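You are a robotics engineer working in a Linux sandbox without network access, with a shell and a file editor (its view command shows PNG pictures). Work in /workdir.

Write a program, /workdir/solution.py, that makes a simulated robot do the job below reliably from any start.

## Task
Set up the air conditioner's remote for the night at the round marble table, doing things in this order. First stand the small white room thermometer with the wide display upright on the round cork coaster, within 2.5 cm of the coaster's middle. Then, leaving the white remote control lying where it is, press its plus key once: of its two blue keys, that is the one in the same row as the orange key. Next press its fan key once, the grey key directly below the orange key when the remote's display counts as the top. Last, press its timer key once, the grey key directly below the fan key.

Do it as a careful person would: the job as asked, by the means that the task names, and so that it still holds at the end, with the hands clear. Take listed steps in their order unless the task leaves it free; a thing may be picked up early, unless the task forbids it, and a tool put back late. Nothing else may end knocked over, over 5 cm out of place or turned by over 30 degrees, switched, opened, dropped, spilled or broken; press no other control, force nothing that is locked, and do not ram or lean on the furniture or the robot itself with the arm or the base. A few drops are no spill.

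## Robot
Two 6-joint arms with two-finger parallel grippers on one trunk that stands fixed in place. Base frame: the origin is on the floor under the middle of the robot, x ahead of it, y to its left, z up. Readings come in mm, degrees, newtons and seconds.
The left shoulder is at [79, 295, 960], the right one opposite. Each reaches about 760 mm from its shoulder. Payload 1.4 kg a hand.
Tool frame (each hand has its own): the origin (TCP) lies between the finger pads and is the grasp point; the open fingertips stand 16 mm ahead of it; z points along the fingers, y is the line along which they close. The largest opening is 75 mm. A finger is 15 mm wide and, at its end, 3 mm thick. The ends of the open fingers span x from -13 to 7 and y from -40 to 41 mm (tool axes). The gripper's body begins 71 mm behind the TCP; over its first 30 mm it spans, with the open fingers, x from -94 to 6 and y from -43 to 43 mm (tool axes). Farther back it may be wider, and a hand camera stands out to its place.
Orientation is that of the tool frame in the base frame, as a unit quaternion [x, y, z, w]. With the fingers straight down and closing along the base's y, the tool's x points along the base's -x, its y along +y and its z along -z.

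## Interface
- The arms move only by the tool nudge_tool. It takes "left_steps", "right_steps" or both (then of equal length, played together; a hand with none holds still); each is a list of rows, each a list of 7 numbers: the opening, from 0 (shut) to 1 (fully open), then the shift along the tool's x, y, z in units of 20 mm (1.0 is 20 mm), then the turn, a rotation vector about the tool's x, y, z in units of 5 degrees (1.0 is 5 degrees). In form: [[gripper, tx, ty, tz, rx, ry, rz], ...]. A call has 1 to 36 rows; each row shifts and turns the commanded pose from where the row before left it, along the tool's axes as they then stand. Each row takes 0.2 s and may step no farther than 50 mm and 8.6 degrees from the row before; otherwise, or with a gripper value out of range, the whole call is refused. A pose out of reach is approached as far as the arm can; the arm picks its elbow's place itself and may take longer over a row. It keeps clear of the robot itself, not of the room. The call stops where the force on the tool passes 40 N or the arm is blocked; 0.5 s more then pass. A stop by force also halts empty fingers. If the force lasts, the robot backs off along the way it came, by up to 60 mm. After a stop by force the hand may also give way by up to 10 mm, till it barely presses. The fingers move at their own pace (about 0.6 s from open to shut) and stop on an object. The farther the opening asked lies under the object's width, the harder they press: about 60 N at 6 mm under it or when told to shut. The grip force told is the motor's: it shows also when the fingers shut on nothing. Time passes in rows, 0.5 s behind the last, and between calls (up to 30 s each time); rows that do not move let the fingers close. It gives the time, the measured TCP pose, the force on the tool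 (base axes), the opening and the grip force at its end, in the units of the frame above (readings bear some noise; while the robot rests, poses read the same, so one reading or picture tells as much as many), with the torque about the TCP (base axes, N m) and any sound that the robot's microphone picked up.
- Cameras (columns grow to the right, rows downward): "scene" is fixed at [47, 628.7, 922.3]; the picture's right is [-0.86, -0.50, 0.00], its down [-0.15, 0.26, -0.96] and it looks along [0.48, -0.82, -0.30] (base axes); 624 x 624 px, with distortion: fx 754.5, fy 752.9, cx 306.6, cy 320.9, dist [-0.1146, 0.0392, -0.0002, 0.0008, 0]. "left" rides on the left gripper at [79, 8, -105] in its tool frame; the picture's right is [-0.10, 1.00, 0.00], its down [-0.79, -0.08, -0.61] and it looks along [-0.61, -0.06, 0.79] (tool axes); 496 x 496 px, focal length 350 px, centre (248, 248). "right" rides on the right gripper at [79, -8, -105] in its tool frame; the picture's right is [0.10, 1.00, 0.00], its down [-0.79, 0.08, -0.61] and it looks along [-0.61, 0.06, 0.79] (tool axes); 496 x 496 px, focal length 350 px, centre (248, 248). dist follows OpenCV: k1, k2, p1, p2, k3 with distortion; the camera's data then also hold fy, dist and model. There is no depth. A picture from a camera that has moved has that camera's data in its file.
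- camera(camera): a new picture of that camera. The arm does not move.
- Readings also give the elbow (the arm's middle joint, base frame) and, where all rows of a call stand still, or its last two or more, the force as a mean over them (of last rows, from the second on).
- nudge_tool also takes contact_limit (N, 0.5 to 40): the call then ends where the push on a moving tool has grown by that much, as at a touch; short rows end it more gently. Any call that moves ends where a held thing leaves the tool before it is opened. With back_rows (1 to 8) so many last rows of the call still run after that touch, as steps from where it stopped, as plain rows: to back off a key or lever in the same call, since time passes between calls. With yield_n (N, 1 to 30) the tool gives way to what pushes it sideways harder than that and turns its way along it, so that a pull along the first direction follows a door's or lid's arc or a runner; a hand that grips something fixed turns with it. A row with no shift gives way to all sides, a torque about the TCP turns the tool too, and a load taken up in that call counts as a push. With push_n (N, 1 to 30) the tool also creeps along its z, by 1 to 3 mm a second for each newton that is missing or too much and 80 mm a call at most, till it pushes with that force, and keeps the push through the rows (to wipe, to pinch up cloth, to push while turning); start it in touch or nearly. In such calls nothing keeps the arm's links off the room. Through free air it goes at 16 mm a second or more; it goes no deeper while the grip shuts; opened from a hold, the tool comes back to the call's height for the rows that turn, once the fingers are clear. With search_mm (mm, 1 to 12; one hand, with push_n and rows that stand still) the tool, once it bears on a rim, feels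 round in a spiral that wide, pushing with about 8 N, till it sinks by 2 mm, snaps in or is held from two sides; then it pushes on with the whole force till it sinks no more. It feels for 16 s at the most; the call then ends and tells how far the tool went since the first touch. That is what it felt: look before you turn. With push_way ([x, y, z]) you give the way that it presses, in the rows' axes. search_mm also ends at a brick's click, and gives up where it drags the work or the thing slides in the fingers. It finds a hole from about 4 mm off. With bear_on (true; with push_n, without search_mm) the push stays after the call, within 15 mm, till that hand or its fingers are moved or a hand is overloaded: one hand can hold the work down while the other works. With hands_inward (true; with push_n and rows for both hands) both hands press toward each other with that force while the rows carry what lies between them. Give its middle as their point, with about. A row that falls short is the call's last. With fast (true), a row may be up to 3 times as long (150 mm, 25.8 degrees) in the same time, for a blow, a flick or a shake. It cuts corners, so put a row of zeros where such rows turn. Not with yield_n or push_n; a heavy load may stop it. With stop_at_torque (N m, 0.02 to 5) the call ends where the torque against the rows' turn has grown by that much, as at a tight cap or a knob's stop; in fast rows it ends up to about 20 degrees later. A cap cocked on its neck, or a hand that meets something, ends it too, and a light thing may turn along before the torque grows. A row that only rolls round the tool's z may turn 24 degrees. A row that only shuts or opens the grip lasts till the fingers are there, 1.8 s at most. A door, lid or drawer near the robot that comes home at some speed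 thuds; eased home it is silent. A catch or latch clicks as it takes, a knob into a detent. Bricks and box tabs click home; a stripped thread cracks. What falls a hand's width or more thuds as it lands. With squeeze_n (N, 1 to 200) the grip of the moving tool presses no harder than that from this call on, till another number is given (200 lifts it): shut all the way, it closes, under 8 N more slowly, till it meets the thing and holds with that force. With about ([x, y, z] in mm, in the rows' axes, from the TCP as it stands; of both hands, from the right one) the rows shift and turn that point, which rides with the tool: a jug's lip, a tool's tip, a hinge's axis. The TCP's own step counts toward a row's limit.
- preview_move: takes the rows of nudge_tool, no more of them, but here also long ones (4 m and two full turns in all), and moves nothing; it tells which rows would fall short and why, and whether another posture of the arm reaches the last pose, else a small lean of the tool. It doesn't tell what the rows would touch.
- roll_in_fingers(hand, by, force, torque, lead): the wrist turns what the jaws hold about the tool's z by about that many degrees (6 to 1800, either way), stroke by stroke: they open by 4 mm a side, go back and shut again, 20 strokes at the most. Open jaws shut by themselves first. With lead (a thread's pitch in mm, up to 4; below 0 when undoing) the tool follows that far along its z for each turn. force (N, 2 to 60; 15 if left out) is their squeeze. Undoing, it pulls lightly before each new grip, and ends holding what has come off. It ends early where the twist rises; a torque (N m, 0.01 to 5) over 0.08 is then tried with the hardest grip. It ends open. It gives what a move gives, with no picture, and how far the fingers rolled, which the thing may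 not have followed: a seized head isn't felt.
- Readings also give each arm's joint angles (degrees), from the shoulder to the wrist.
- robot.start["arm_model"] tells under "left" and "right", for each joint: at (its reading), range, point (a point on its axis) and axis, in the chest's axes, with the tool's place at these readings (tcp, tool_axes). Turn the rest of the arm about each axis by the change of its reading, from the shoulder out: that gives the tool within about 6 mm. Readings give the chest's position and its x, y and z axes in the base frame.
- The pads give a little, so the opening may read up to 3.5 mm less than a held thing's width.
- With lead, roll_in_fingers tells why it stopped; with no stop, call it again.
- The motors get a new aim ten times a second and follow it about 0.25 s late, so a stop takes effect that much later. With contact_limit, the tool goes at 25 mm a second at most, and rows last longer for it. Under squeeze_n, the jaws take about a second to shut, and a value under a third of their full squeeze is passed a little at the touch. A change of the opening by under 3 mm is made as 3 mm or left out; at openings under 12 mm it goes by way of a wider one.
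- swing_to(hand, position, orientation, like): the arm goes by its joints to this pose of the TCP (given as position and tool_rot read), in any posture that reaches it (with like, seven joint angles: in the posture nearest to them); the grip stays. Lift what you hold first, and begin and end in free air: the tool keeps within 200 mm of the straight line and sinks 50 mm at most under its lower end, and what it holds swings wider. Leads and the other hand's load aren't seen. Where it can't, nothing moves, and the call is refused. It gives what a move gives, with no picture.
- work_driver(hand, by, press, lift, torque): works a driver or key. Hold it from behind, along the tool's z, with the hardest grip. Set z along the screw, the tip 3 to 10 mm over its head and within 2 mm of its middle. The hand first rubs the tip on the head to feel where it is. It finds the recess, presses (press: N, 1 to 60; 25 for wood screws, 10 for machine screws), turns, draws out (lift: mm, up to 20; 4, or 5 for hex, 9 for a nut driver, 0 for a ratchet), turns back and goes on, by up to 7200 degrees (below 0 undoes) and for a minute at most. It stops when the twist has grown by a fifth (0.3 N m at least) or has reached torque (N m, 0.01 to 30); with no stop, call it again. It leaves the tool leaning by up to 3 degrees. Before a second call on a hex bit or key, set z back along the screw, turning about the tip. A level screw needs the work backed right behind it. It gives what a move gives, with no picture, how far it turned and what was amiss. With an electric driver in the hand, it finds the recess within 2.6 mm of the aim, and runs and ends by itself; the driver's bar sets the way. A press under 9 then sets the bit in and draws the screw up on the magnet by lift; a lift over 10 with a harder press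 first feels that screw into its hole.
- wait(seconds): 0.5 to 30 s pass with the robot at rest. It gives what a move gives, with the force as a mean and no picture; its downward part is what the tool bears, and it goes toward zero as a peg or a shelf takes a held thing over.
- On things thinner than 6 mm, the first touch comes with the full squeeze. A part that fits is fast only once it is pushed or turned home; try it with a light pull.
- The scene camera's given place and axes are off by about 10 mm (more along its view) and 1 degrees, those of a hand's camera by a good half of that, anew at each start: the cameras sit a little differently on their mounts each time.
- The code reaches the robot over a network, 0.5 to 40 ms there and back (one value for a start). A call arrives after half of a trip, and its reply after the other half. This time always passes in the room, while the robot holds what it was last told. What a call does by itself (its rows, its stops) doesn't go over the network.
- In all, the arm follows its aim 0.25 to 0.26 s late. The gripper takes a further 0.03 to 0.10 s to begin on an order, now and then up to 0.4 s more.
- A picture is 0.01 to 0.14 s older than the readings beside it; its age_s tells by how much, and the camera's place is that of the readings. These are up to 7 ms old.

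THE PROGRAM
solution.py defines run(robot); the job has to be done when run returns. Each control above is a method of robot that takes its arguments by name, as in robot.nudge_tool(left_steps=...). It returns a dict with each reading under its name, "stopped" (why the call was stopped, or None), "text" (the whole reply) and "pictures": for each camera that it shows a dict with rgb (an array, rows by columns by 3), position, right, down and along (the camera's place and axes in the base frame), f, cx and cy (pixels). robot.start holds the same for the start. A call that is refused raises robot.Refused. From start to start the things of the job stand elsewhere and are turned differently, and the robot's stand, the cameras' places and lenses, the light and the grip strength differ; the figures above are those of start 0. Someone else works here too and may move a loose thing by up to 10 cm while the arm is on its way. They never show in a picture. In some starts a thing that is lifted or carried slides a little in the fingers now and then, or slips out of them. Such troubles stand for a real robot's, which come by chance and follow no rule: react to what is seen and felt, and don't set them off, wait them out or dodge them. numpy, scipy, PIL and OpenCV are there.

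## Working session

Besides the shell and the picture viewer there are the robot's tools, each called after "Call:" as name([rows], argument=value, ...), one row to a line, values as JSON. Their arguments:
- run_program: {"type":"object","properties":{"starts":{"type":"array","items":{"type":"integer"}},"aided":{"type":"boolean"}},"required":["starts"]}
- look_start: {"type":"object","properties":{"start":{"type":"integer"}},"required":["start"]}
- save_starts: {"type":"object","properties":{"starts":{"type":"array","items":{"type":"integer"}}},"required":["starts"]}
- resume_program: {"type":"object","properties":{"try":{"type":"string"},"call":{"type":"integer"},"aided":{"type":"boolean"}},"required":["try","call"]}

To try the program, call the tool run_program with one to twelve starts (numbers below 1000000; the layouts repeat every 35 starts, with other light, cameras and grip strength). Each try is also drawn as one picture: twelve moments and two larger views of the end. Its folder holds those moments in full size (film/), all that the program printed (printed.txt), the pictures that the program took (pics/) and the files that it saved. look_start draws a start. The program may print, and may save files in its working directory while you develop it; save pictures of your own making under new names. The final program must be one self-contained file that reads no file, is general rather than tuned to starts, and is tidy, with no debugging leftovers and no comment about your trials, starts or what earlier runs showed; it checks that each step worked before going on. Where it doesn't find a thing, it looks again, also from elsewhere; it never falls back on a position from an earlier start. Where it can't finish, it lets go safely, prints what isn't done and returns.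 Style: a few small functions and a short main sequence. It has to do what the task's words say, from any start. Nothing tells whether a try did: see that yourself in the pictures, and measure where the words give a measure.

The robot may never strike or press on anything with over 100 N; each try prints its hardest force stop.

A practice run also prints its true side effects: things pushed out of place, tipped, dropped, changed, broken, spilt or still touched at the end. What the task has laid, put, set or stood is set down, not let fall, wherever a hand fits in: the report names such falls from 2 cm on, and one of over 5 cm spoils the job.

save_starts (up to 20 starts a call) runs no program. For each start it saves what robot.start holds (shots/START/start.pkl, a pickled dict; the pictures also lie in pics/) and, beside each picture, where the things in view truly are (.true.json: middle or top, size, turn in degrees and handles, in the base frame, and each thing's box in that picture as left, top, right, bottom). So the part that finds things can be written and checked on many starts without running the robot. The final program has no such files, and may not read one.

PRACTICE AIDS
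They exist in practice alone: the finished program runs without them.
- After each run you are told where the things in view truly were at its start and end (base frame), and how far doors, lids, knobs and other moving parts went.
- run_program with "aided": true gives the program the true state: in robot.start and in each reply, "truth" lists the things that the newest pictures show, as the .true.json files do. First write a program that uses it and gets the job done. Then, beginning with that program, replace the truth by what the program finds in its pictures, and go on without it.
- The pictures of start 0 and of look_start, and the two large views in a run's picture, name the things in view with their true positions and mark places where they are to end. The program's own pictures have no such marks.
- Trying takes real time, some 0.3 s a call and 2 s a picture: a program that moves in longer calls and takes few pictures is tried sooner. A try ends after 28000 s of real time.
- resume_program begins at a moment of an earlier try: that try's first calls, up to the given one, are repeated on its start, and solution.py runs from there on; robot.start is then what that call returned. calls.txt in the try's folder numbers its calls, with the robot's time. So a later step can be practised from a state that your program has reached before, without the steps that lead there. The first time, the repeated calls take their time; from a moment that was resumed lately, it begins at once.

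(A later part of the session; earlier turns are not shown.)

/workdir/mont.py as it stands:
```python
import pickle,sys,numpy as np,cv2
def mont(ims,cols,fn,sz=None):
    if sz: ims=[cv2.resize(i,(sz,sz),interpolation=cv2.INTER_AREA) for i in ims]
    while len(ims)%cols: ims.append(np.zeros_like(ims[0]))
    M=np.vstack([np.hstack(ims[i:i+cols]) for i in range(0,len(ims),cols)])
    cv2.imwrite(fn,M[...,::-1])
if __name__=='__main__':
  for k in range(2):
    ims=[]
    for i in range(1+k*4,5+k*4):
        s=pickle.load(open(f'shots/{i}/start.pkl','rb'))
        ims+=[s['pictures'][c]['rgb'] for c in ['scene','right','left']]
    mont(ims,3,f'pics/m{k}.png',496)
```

View /workdir/pics/m0.png

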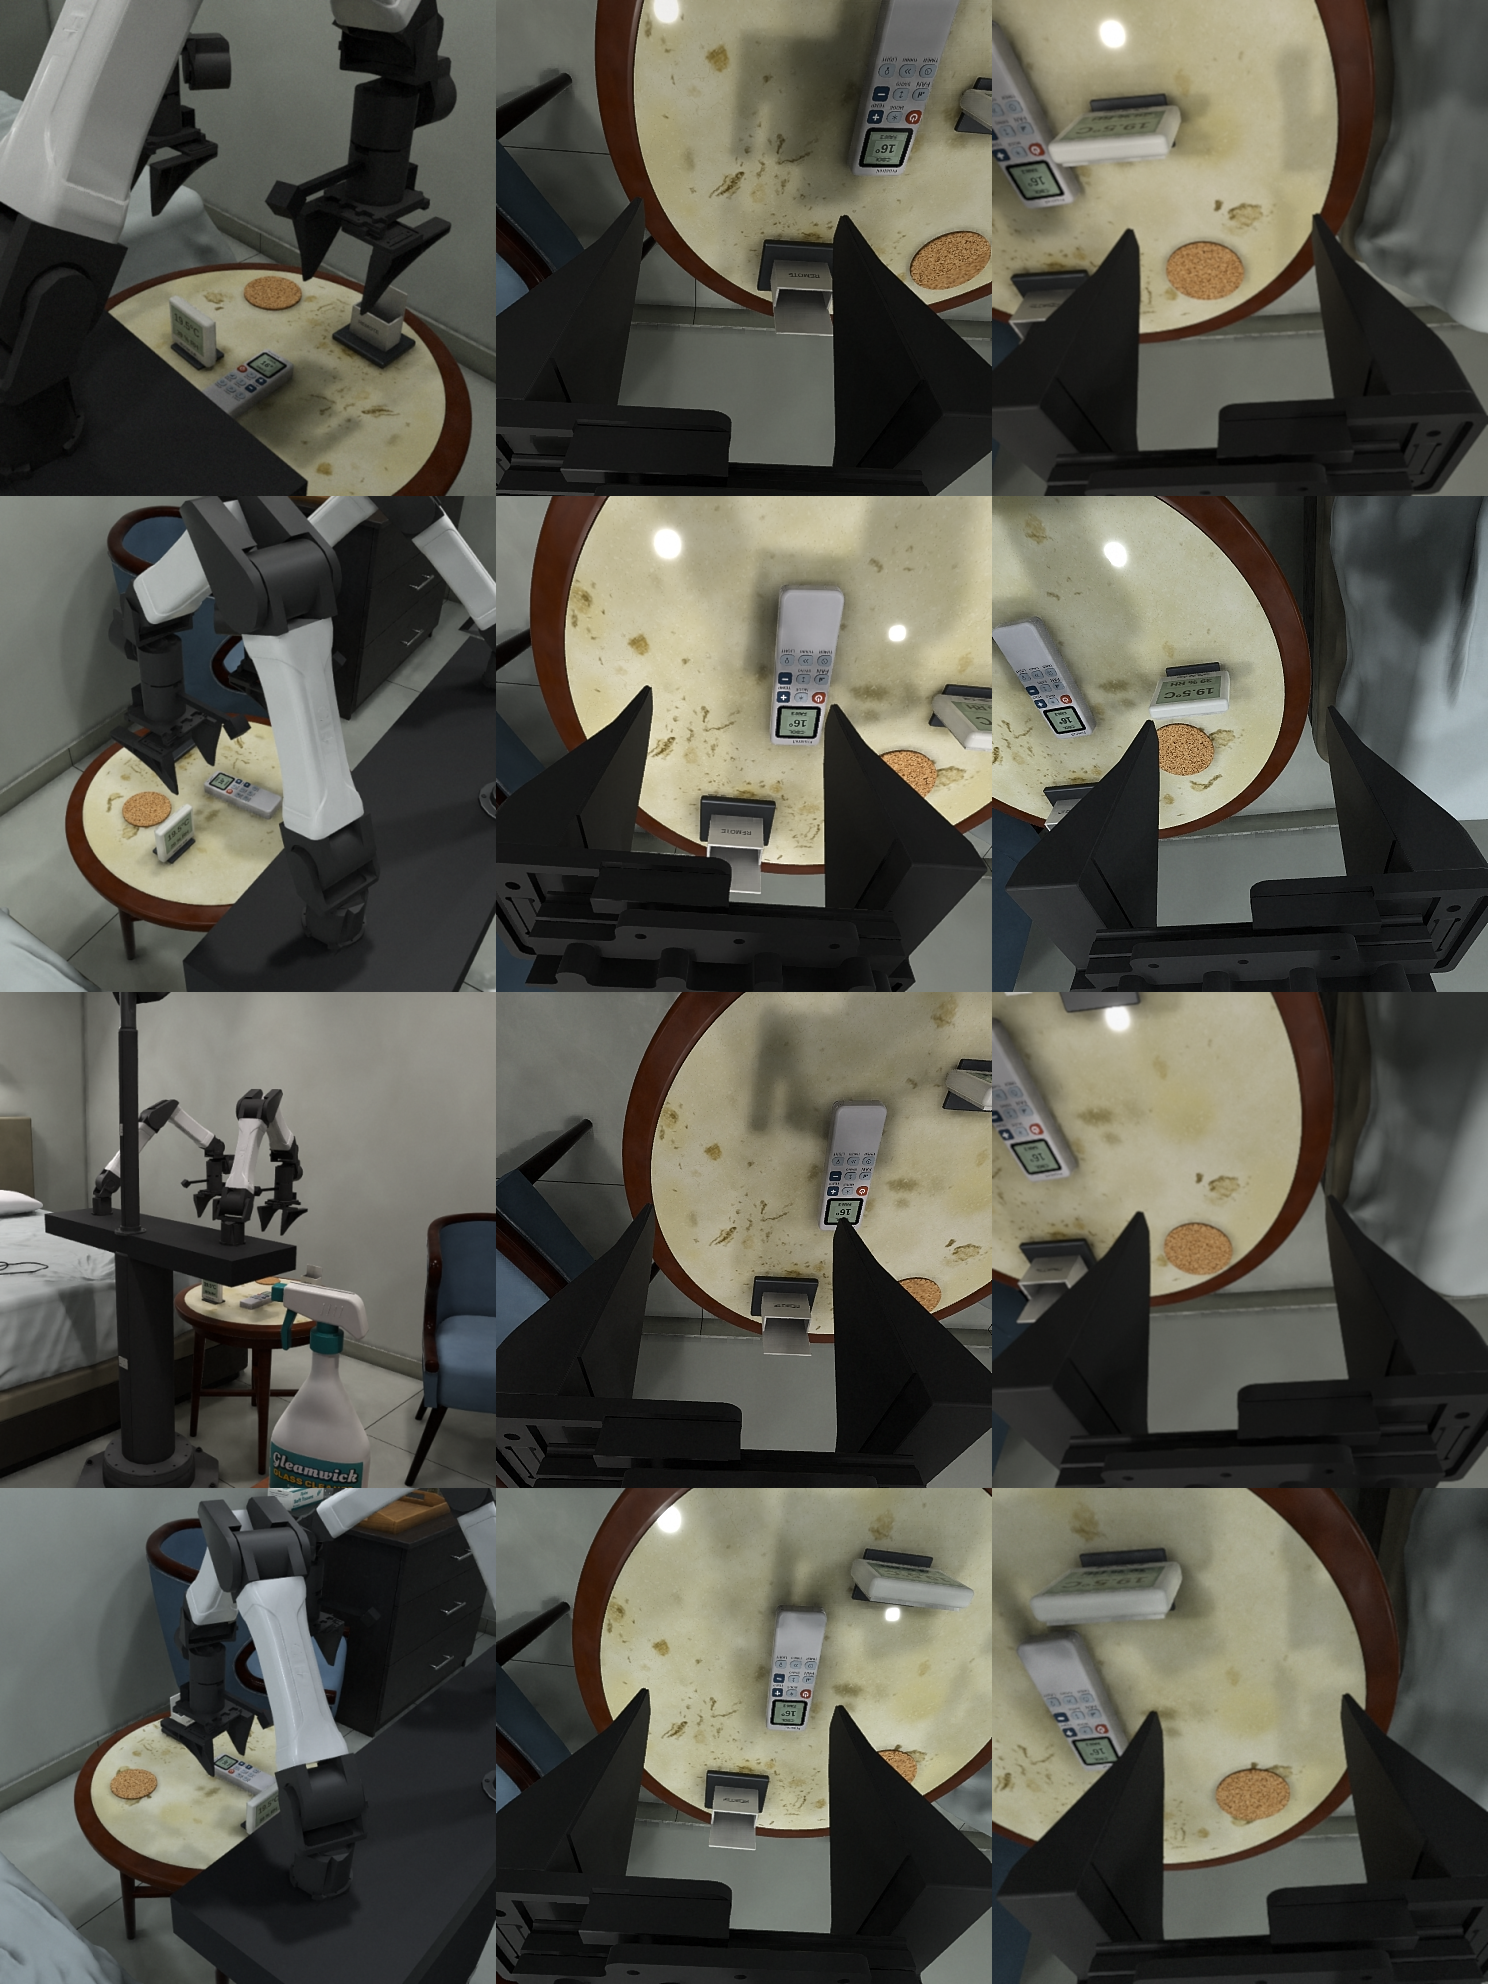

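View /workdir/pics/m1.png

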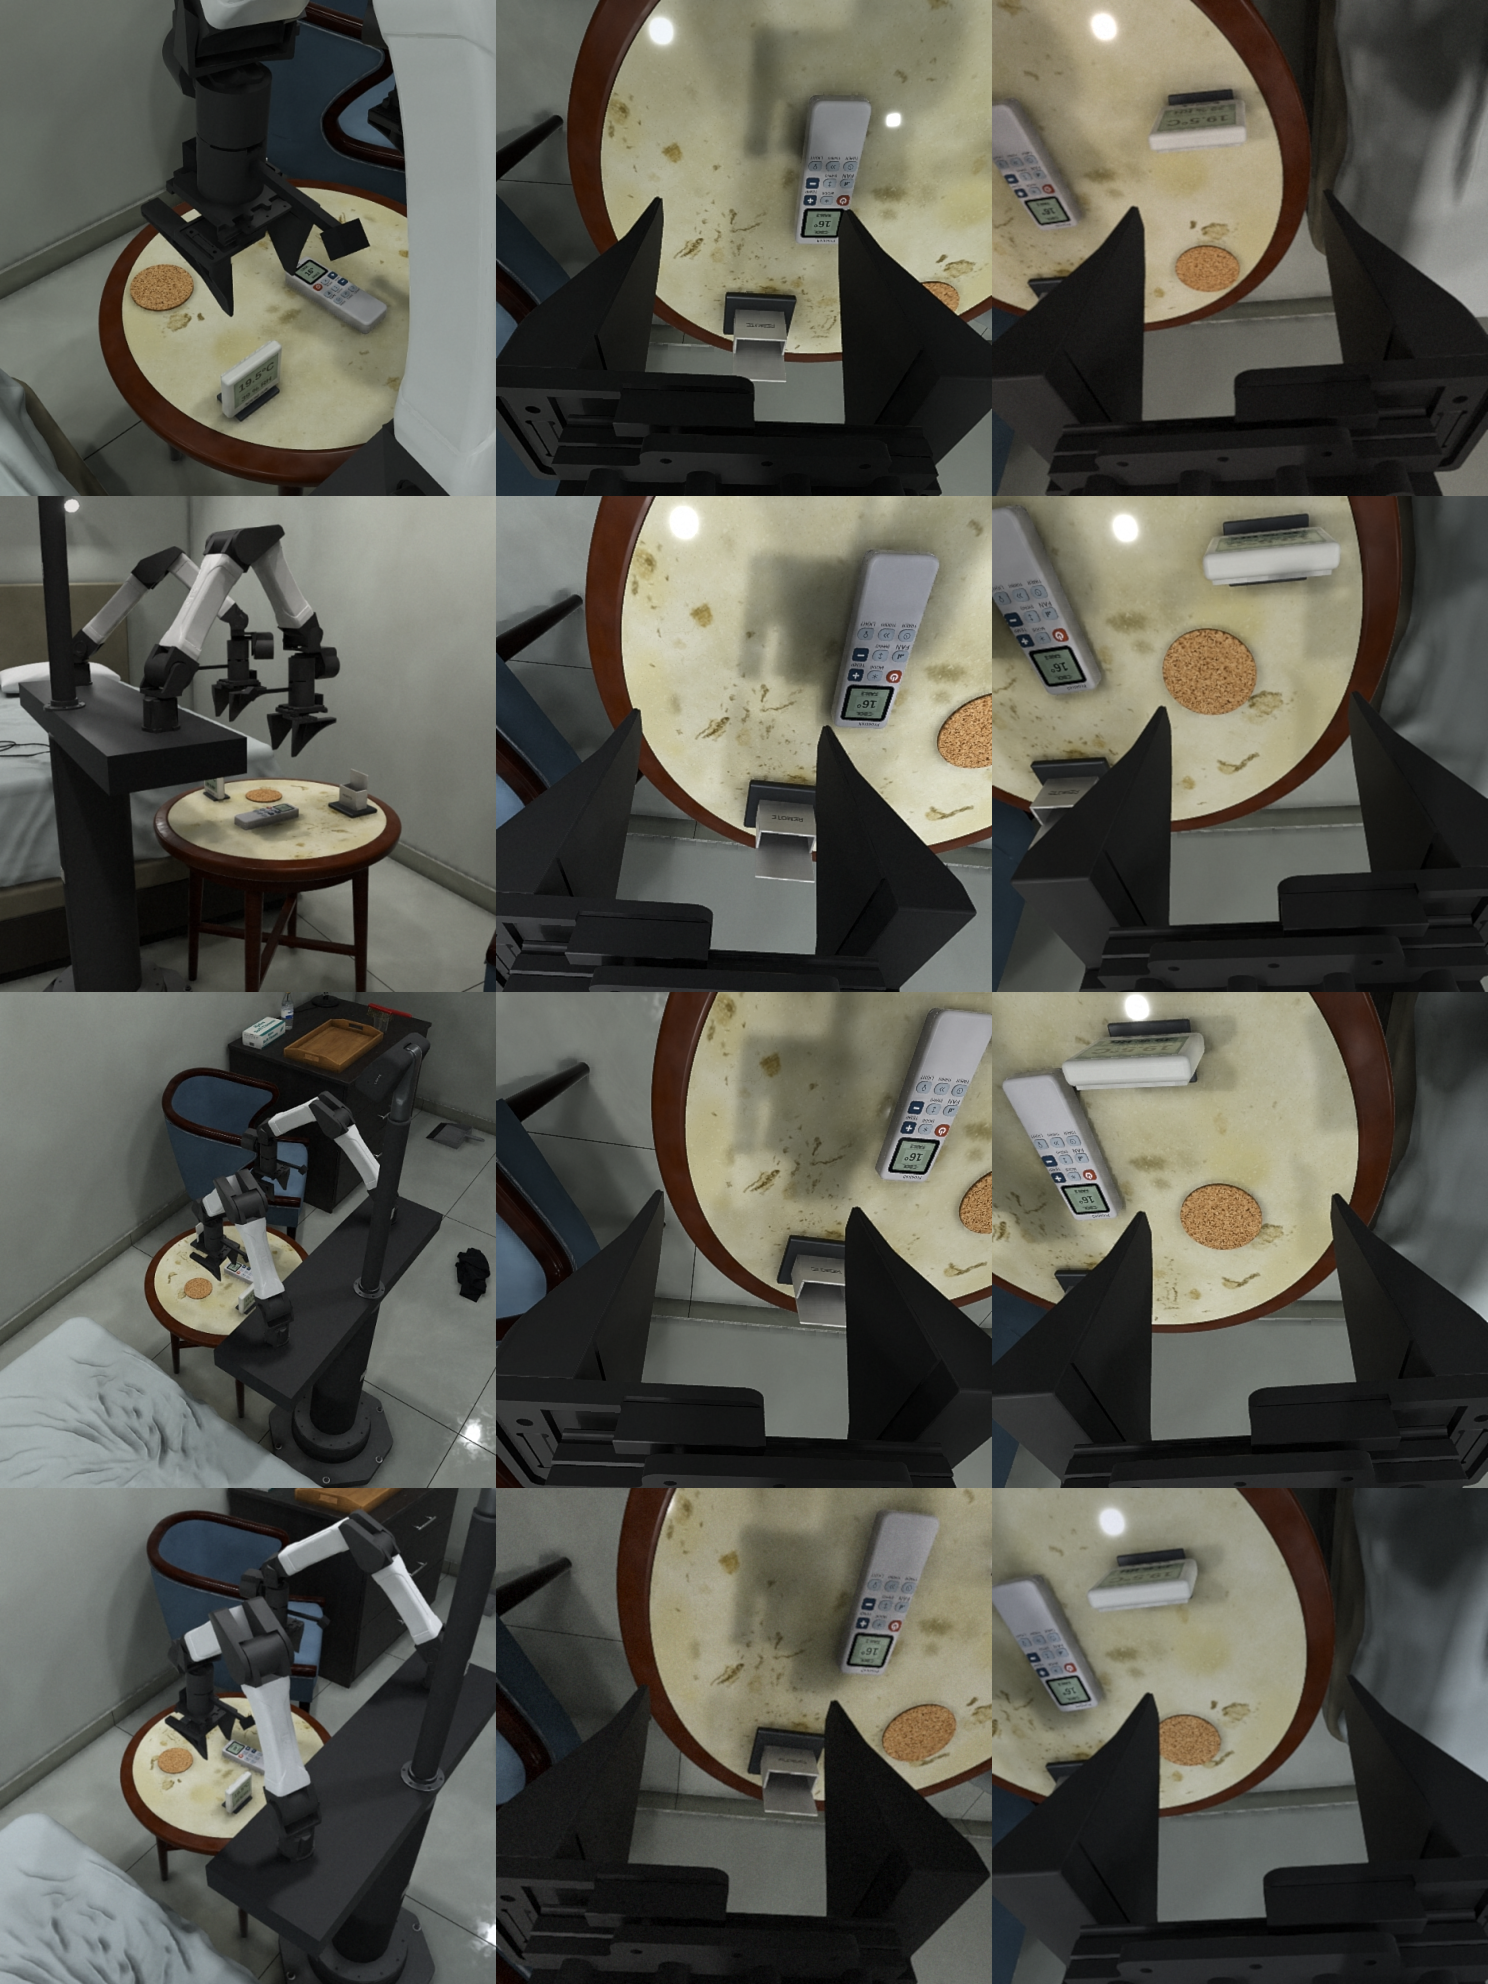

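```bash
cd /workdir; cat > solution.py <<'E'
import numpy as np, pickle, time
from scipy.spatial.transform import Rotation as Rot
LOG=[]
def down(yaw):
    return Rot.from_euler('z',yaw,degrees=True)*Rot.from_quat([0,1,0,0])
class Arm:
    def __init__(s,robot,side):
        s.r=robot; s.side=side; s.last=robot.start
        s.p=np.array(robot.start[side+'_position']); s.R=Rot.from_quat(robot.start[side+'_tool_rot']); s.g=1.0
    def go(s,p,R=None,g=None,step=30,extra=0,**kw):
        R=s.R if R is None else R; g=s.g if g is None else g
        p=np.array(p,float); rv=(s.R.inv()*R).as_rotvec()
        n=int(max(1,np.ceil(np.linalg.norm(p-s.p)/step),np.ceil(np.degrees(np.linalg.norm(rv))/8)))
        rows=[]; Rc=s.R
        for i in range(n):
            rows.append([g,*(Rc.inv().apply((p-s.p)/n)/20),*(np.degrees(rv)/n/5)]); Rc=Rc*Rot.from_rotvec(rv/n)
        rows+=[[g,0,0,0,0,0,0]]*extra
        t=time.time()
        o=s.r.nudge_tool(**{s.side+'_steps':[[float(x) for x in r] for r in rows]},**kw)
        s.p,s.R,s.g=p,R,g; s.last=o
        m=np.array(o[s.side+'_position']); Rm=Rot.from_quat(o[s.side+'_tool_rot'])
        print(s.side,'cmd',p.round(1),'err',(m-p).round(1),'rot',np.degrees((Rm*R.inv()).as_rotvec()).round(1),'F',o[s.side+'_force'],'w',o[s.side+'_width'],o['stopped'],list(o['pictures']),'t',o['time'],round(time.time()-t,1))
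        LOG.append(('move',s.side,o))
        return o
    def look(s):
        o=s.r.camera(camera=s.side); LOG.append(('cam',s.side,o)); return o
def run(robot):
    T={t['name']:t for t in robot.start['truth']}
    L,R=Arm(robot,'left'),Arm(robot,'right')
    o=R.go(R.p); print(o['text']); R.go(R.p); R.go(R.p)
    k=np.array(T['white remote swing key']['centre'])
    R.go(k+[0,0,120],down(0)); o=R.look(); print(o['text'])
    R.go(k+[0,0,120],g=0,extra=4); R.look()
    R.go(k+[0,0,70]); R.look()
    R.go(k+[0,0,45]); R.look()
    for i in range(5): R.go(R.p+[2,0,0])
    for i in range(8): R.go(R.p+[-2,0,0])
    for i in range(5): R.go(R.p+[0,2,0])
    for i in range(8): R.go(R.p+[0,-2,0])
    R.look()
    R.go([400,-250,800],g=1)
    th=np.array(T['room thermometer']['centre'])
    L.go(th+[0,0,150],down(0)); L.look()
    L.go(th+[0,0,150],down(90)); L.look()
    L.go(th+[0,0,90],down(90)); L.look()
    L.go(th+[0,0,150],down(0))
    L.go(th+[0,0,150],down(-90)); L.look()
    L.go(th+[0,0,90],down(-90)); L.look()
    pickle.dump(LOG,open('log.pkl','wb'))
E
```

```text
(no output)
```

Call:
run_program(starts=[0], aided=true)

```text
start 0: the program ran to its end; ended at 42 s after 50 calls; force stops 0; side effects: none; picture: runs/003_start0/film.png
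truly, at the start (base frame, mm): room thermometer middle [434.0, 161.0, 592.0], turned -90.0 degrees; coaster top [630.0, 81.0, 556.0], turned -135.0 degrees; white remote plus key middle [518.0, -79.0, 573.0], slid to -0.0 (shut 0.0, open 1.0); white remote fan key middle [496.0, -45.0, 573.0], slid to -0.0 (shut 0.0, open 1.0); white remote timer key middle [477.0, -46.0, 573.0], slid to -0.0 (shut 0.0, open 1.0); white remote light key middle [479.0, -82.0, 573.0], slid to -0.0 (shut 0.0, open 1.0); white remote turbo key middle [478.0, -64.0, 573.0], slid to -0.0 (shut 0.0, open 1.0); white remote minus key middle [498.0, -80.0, 573.0], slid to -0.0 (shut 0.0, open 1.0); white remote swing key middle [497.0, -63.0, 573.0], slid to -0.0 (shut 0.0, open 1.0); white remote mode key middle [517.0, -61.0, 573.0], slid to -0.0 (shut 0.0, open 1.0); white remote control middle [497.0, -63.0, 561.0], turned -86.0 degrees; white remote power key middle [516.0, -44.0, 573.0], slid to -0.0 (shut 0.0, open 1.0); coaster middle [630.0, 81.0, 553.0], turned -135.0 degrees; round marble table middle [544.0, -32.0, 275.0], turned -90.0 degrees; remote stand middle [724.0, -112.0, 600.0], turned -90.0 degrees
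truly, at the end (base frame, mm): room thermometer middle [434.0, 161.0, 592.0], turned -90.0 degrees; coaster top [630.0, 81.0, 556.0], turned -135.0 degrees; white remote plus key middle [518.0, -79.0, 573.0], slid to -0.0 (shut 0.0, open 1.0); white remote fan key middle [496.0, -45.0, 573.0], slid to -0.0 (shut 0.0, open 1.0); white remote timer key middle [477.0, -46.0, 573.0], slid to -0.0 (shut 0.0, open 1.0); coaster middle [630.0, 81.0, 553.0], turned -135.0 degrees; white remote power key middle [516.0, -44.0, 573.0], slid to -0.0 (shut 0.0, open 1.0); white remote turbo key middle [478.0, -64.0, 573.0], slid to -0.0 (shut 0.0, open 1.0); white remote swing key middle [497.0, -63.0, 573.0], slid to -0.0 (shut 0.0, open 1.0); white remote mode key middle [517.0, -61.0, 573.0], slid to -0.0 (shut 0.0, open 1.0); white remote control middle [497.0, -63.0, 561.0], turned -86.0 degrees; white remote light key middle [479.0, -82.0, 573.0], slid to -0.0 (shut 0.0, open 1.0); white remote minus key middle [498.0, -80.0, 573.0], slid to -0.0 (shut 0.0, open 1.0); round marble table middle [544.0, -32.0, 275.0], turned -90.0 degrees; remote stand middle [724.0, -112.0, 600.0], turned -90.0 degrees
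truly, parts that move: white remote plus key slides from 0 (shut) to 1 (open) mm: -0 at the start, -0 to -0 on the way, -0 at the end; white remote fan key slides from 0 (shut) to 1 (open) mm: -0 at the start, -0 to -0 on the way, -0 at the end; white remote timer key slides from 0 (shut) to 1 (open) mm: -0 at the start, -0 to -0 on the way, -0 at the end; white remote light key slides from 0 (shut) to 1 (open) mm: -0 at the start, -0 to -0 on the way, -0 at the end; white remote turbo key slides from 0 (shut) to 1 (open) mm: -0 at the start, -0 to -0 on the way, -0 at the end; white remote minus key slides from 0 (shut) to 1 (open) mm: -0 at the start, -0 to -0 on the way, -0 at the end; white remote swing key slides from 0 (shut) to 1 (open) mm: -0 at the start, -0 to -0 on the way, -0 at the end; white remote mode key slides from 0 (shut) to 1 (open) mm: -0 at the start, -0 to -0 on the way, -0 at the end
 -63. 618.] err [-15.   -8.8  27.2] rot [-0.1  0.6  0.2] F [8.2, 3.6, -3.6] w 0.0 None [] t 17.2 0.2
right cmd [491. -63. 618.] err [-15.8  -8.9  28.2] rot [-0.1  0.5  0.2] F [7.3, 2.8, -3.3] w 0.0 None [] t 17.9 0.4
right cmd [491. -61. 618.] err [-16.6  -9.9  27.9] rot [-0.1  0.6  0.2] F [0.9, 0.3, -1.1] w 0.0 None [] t 18.6 0.2
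right cmd [491. -59. 618.] err [-15.5  -9.3  30.3] rot [0.  0.3 0.2] F [-1.1, -1.3, -1.1] w 0.0 None [] t 19.4 0.2
right cmd [491. -57. 618.] err [-14.1  -8.3  32.8] rot [0.2 0.  0.2] F [-9.6, -5.4, 2.1] w 0.0 None [] t 20.2 0.3
right cmd [491. -55. 618.] err [-8.3 -5.7 40. ] rot [ 0.7 -0.9  0.2] F [-5.3, -2.7, 2.1] w 0.0 None [] t 20.9 0.2
right cmd [491. -53. 618.] err [-8.6 -5.8 39.4] rot [ 0.6 -0.8  0.2] F [-6.5, -4.0, 2.5] w 0.0 None [] t 21.6 0.2
right cmd [491. -55. 618.] err [-7.7 -4.2 39.8] rot [ 0.7 -0.9  0.1] F [5.1, 2.7, -0.5] w 0.0 None [] t 22.4 0.2
right cmd [491. -57. 618.] err [-10.4  -4.2  36.6] rot [ 0.5 -0.5  0.1] F [3.1, 1.7, -0.6] w 0.0 None [] t 23.1 0.4
right cmd [491. -59. 618.] err [-12.7  -4.8  33.3] rot [ 0.2 -0.1 -0.1] F [8.8, 4.7, -3.4] w 0.0 None [] t 23.8 0.2
right cmd [491. -61. 618.] err [-13.8  -3.8  31.4] rot [0.2 0.1 0. ] F [4.4, 3.2, -2.1] w 0.0 None [] t 24.6 0.2
right cmd [491. -63. 618.] err [-16.6  -5.6  27.7] rot [-0.1  0.6 -0.1] F [6.6, 2.9, -1.8] w 0.0 None [] t 25.3 0.2
right cmd [491. -65. 618.] err [-17.1  -4.7  27.9] rot [-0.1  0.5  0. ] F [7.8, 4.0, -4.0] w 0.0 None [] t 26.0 0.3
right cmd [491. -67. 618.] err [-16.8  -5.1  28.5] rot [ 0.   0.5 -0.1] F [7.1, 3.8, -2.9] w 0.0 None [] t 26.8 0.2
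right cmd [491. -69. 618.] err [-17.   -4.3  28.2] rot [ 0.   0.3 -0.1] F [11.0, 6.5, -5.3] w 0.0 None [] t 27.5 0.3
right cmd [ 400. -250.  800.] err [-9.  -3.7 32.5] rot [-0.1 -0.2 -0.3] F [4.3, 0.5, -0.8] w 75.0 None [] t 30.1 0.8
left cmd [434. 161. 742.] err [-1.9  1.6  2.7] rot [ 0.2 -0.1 -0.1] F [-7.8, 3.7, 2.5] w 75.0 None [] t 31.0 0.3
left cmd [434. 161. 742.] err [-2.1  0.5 -5. ] rot [ 0.3  1.1 -0.6] F [1.8, 0.6, -1.7] w 75.0 None [] t 34.0 0.9
left cmd [434. 161. 682.] err [ 1.2 -0.7  2.9] rot [-0.  -0.3 -0.4] F [-1.2, 0.6, 3.0] w 75.0 None [] t 34.9 0.3
left cmd [434. 161. 742.] err [-0.1  1.1  0.9] rot [0.1 0.1 0.7] F [-3.8, 1.1, 0.3] w 75.0 None [] t 37.9 0.9
left cmd [434. 161. 742.] err [-2.2  3.  -5.1] rot [0.5 0.8 0.6] F [6.0, -2.5, -3.3] w 75.0 None [] t 40.8 1.0
left cmd [434. 161. 682.] err [-0.6  2.   1.7] rot [0.2 0.2 0.6] F [-2.8, 1.6, 2.8] w 75.0 None [] t 41.8 0.4
```

```bash
cd /workdir/runs/003_start0; ls . pics film; head -75 printed.txt; head -20 calls.txt
```

```text
.:
calls.txt
film
film.png
log.pkl
pics
printed.txt
solution.py

film:
00_0s.png
01_6s.png
02_6s.png
03_12s.png
04_17s.png
05_22s.png
06_22s.png
07_27s.png
08_34s.png
09_41s.png
10_41s.png
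11_42s.png

pics:
000_left.json
000_left.png
000_right.json
000_right.png
000_scene.json
000_scene.png
005_right.json
005_right.png
008_right.json
008_right.png
010_right.json
010_right.png
012_right.json
012_right.png
043_right.json
043_right.png
046_left.json
046_left.png
049_left.json
049_left.png
051_left.json
051_left.png
055_left.json
055_left.png
057_left.json
057_left.png
right cmd [ 374.6 -126.8  829. ] err [0.1 0.  0. ] rot [0. 0. 0.] F [0.9, -0.1, 0.0] w 75.0 None [] t 0.8 0.3
time: 0.8
left_position: [426.4, 184.9, 785.2]
left_tool_rot: [0.0, 1.0, 0.002, 0.007]
left_force: [-0.2, -0.5, -0.3]
left_mean force: [-0.13, 0.15, -0.2]
left_ft_torque: [0.01, 0.03, -0.02]
left_width: 75.0
left_grasp_force: 0.1
left_joint angles: [15.8, 44.0, 0.0, 89.2, 46.1, 90.4, 15.8]
left_elbow: [255.9, 245.1, 1150.1]
right_position: [374.7, -126.8, 829.0]
right_tool_rot: [0.0, 1.0, 0.005, 0.003]
right_force: [0.9, -0.1, 0.0]
right_mean force: [0.14, 0.18, 0.11]
right_ft_torque: [-0.01, 0.02, 0.05]
right_width: 75.0
right_grasp_force: 0.0
right_joint angles: [25.6, 34.2, 0.0, 95.1, 50.1, 89.6, 25.6]
right_elbow: [212.1, -226.9, 1178.0]
right joints allow a turn about the tool's z of: [90.0, -150.0]
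chest position: [0.0, 0.2, 959.9]
chest axes: [[1.0, 0.0, 0.0], [0.0, 1.0, 0.0], [0.0, 0.0, 1.0]]
right cmd [ 374.6 -126.8  829. ] err [0.1 0.  0. ] rot [0. 0. 0.] F [0.3, -0.9, -0.2] w 75.0 None [] t 1.5 0.2
right cmd [ 374.6 -126.8  829. ] err [0.1 0.  0. ] rot [0. 0. 0.] F [-1.4, 0.3, -0.4] w 75.0 None [] t 2.2 0.2
right cmd [497. -63. 693.] err [ 0.9 -1.6  3.5] rot [ 0.5 -0.2  0.1] F [-6.1, -3.2, 2.6] w 75.0 None [] t 4.3 0.7
taken
right cmd [497. -63. 693.] err [ 3.2 -0.4  7.2] rot [ 0.5 -0.7  0.2] F [-0.6, -0.7, 0.9] w 0.0 None [] t 6.2 0.5
right cmd [497. -63. 643.] err [ 1.4 -1.  33.7] rot [ 0.5 -0.6  0.2] F [-2.7, -2.4, 2.5] w 0.0 None [] t 7.2 0.3
right cmd [497. -63. 618.] err [-2.1 -2.6 38.6] rot [ 0.2 -0.1  0.2] F [-1.0, -1.3, 2.9] w 0.0 None [] t 8.2 0.3
right cmd [499. -63. 618.] err [-3.  -3.8 38.4] rot [ 0.3 -0.2  0. ] F [-1.5, -0.8, 3.4] w 0.0 None [] t 8.9 0.2
right cmd [501. -63. 618.] err [-5.2 -2.8 38.9] rot [ 0.3 -0.2  0.1] F [0.2, 0.2, 0.1] w 0.0 None [] t 9.7 0.2
right cmd [503. -63. 618.] err [-6.  -2.5 38.4] rot [ 0.5 -0.5  0.1] F [-0.2, -0.1, 0.4] w 0.0 None [] t 10.4 0.2
right cmd [505. -63. 618.] err [-8.6 -3.7 36.7] rot [ 0.5 -0.5  0. ] F [-0.4, 0.1, 0.5] w 0.0 None [] t 11.1 0.2
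right cmd [507. -63. 618.] err [-10.7  -3.7  36.6] rot [ 0.5 -0.3  0. ] F [-0.1, -0.5, 1.1] w 0.0 None [] t 11.8 0.3
right cmd [505. -63. 618.] err [-19.4  -8.   23.8] rot [-0.3  1.1  0. ] F [9.0, 4.5, -4.6] w 0.0 None [] t 12.6 0.5
right cmd [503. -63. 618.] err [-14.1  -6.   29.7] rot [0.1 0.2 0.1] F [7.2, 3.3, -2.7] w 0.0 None [] t 13.3 0.2
right cmd [501. -63. 618.] err [-16.8  -7.8  27. ] rot [-0.1  0.6  0.1] F [10.5, 4.1, -5.7] w 0.0 None [] t 14.0 0.2
right cmd [499. -63. 618.] err [-15.5  -7.7  28.1] rot [0.  0.5 0.2] F [8.7, 4.2, -3.8] w 0.0 None [] t 14.8 0.2
right cmd [497. -63. 618.] err [-15.2  -8.2  27.8] rot [0.  0.5 0.2] F [13.5, 5.5, -5.0] w 0.0 None [] t 15.7 0.3
right cmd [495. -63. 618.] err [-15.3  -8.5  27.2] rot [-0.1  0.5  0.2] F [6.4, 2.9, -4.3] w 0.0 None [] t 16.4 0.2
right cmd [493. -63. 618.] err [-15.   -8.8  27.2] rot [-0.1  0.6  0.2] F [8.2, 3.6, -3.6] w 0.0 None [] t 17.2 0.2
right cmd [491. -63. 618.] err [-15.8  -8.9  28.2] rot [-0.1  0.5  0.2] F [7.3, 2.8, -3.3] w 0.0 None [] t 17.9 0.4
right cmd [491. -61. 618.] err [-16.6  -9.9  27.9] rot [-0.1  0.6  0.2] F [0.9, 0.3, -1.1] w 0.0 None [] t 18.6 0.2
right cmd [491. -59. 618.] err [-15.5  -9.3  30.3] rot [0.  0.3 0.2] F [-1.1, -1.3, -1.1] w 0.0 None [] t 19.4 0.2
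right cmd [491. -57. 618.] err [-14.1  -8.3  32.8] rot [0.2 0.  0.2] F [-9.6, -5.4, 2.1] w 0.0 None [] t 20.2 0.3
right cmd [491. -55. 618.] err [-8.3 -5.7 40. ] rot [ 0.7 -0.9  0.2] F [-5.3, -2.7, 2.1] w 0.0 None [] t 20.9 0.2
right cmd [491. -53. 618.] err [-8.6 -5.8 39.4] rot [ 0.6 -0.8  0.2] F [-6.5, -4.0, 2.5] w 0.0 None [] t 21.6 0.2
right cmd [491. -55. 618.] err [-7.7 -4.2 39.8] rot [ 0.7 -0.9  0.1] F [5.1, 2.7, -0.5] w 0.0 None [] t 22.4 0.2
right cmd [491. -57. 618.] err [-10.4  -4.2  36.6] rot [ 0.5 -0.5  0.1] F [3.1, 1.7, -0.6] w 0.0 None [] t 23.1 0.4
right cmd [491. -59. 618.] err [-12.7  -4.8  33.3] rot [ 0.2 -0.1 -0.1] F [8.8, 4.7, -3.4] w 0.0 None [] t 23.8 0.2
right cmd [491. -61. 618.] err [-13.8  -3.8  31.4] rot [0.2 0.1 0. ] F [4.4, 3.2, -2.1] w 0.0 None [] t 24.6 0.2
right cmd [491. -63. 618.] err [-16.6  -5.6  27.7] rot [-0.1  0.6 -0.1] F [6.6, 2.9, -1.8] w 0.0 None [] t 25.3 0.2
right cmd [491. -65. 618.] err [-17.1  -4.7  27.9] rot [-0.1  0.5  0. ] F [7.8, 4.0, -4.0] w 0.0 None [] t 26.0 0.3
right cmd [491. -67. 618.] err [-16.8  -5.1  28.5] rot [ 0.   0.5 -0.1] F [7.1, 3.8, -2.9] w 0.0 None [] t 26.8 0.2
right cmd [491. -69. 618.] err [-17.   -4.3  28.2] rot [ 0.   0.3 -0.1] F [11.0, 6.5, -5.3] w 0.0 None [] t 27.5 0.3
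right cmd [ 400. -250.  800.] err [-9.  -3.7 32.5] rot [-0.1 -0.2 -0.3] F [4.3, 0.5, -0.8] w 75.0 None [] t 30.1 0.8
left cmd [434. 161. 742.] err [-1.9  1.6  2.7] rot [ 0.2 -0.1 -0.1] F [-7.8, 3.7, 2.5] w 75.0 None [] t 31.0 0.3
left cmd [434. 161. 742.] err [-2.1  0.5 -5. ] rot [ 0.3  1.1 -0.6] F [1.8, 0.6, -1.7] w 75.0 None [] t 34.0 0.9
left cmd [434. 161. 682.] err [ 1.2 -0.7  2.9] rot [-0.  -0.3 -0.4] F [-1.2, 0.6, 3.0] w 75.0 None [] t 34.9 0.3
left cmd [434. 161. 742.] err [-0.1  1.1  0.9] rot [0.1 0.1 0.7] F [-3.8, 1.1, 0.3] w 75.0 None [] t 37.9 0.9
left cmd [434. 161. 742.] err [-2.2  3.  -5.1] rot [0.5 0.8 0.6] F [6.0, -2.5, -3.3] w 75.0 None [] t 40.8 1.0
left cmd [434. 161. 682.] err [-0.6  2.   1.7] rot [0.2 0.2 0.6] F [-2.8, 1.6, 2.8] w 75.0 None [] t 41.8 0.4
1 0.8 s nudge_tool
2 1.5 s nudge_tool
3 2.2 s nudge_tool
4 4.3 s nudge_tool
5 4.3 s camera
6 6.2 s nudge_tool
7 6.3 s camera
8 7.2 s nudge_tool
9 7.2 s camera
10 8.2 s nudge_tool
11 8.2 s camera
12 8.9 s nudge_tool
13 9.7 s nudge_tool
14 10.4 s nudge_tool
15 11.1 s nudge_tool
16 11.8 s nudge_tool
17 12.6 s nudge_tool
18 13.3 s nudge_tool
19 14.0 s nudge_tool
20 14.8 s nudge_tool
```

```bash
cd /workdir; cat > mp.py <<'E'
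import sys,cv2,glob
from mont import mont
d=sys.argv[1]; cols=int(sys.argv[2]); sz=int(sys.argv[3])
fs=[]
for a in sys.argv[4:]: fs+=sorted(glob.glob(f'{d}/{a}*.png'))
ims=[]
for f in fs:
    im=cv2.resize(cv2.imread(f),(sz,sz),interpolation=cv2.INTER_AREA); cv2.putText(im,f.split('/')[-1][:-4],(3,sz-5),0,.5,(0,255,255),1); ims.append(im[...,::-1])
mont(ims,cols,'pics/m.png')
E
python3 mp.py runs/003_start0/pics 3 496 005 012 046 051 055 057
```

```text
(no output)
```

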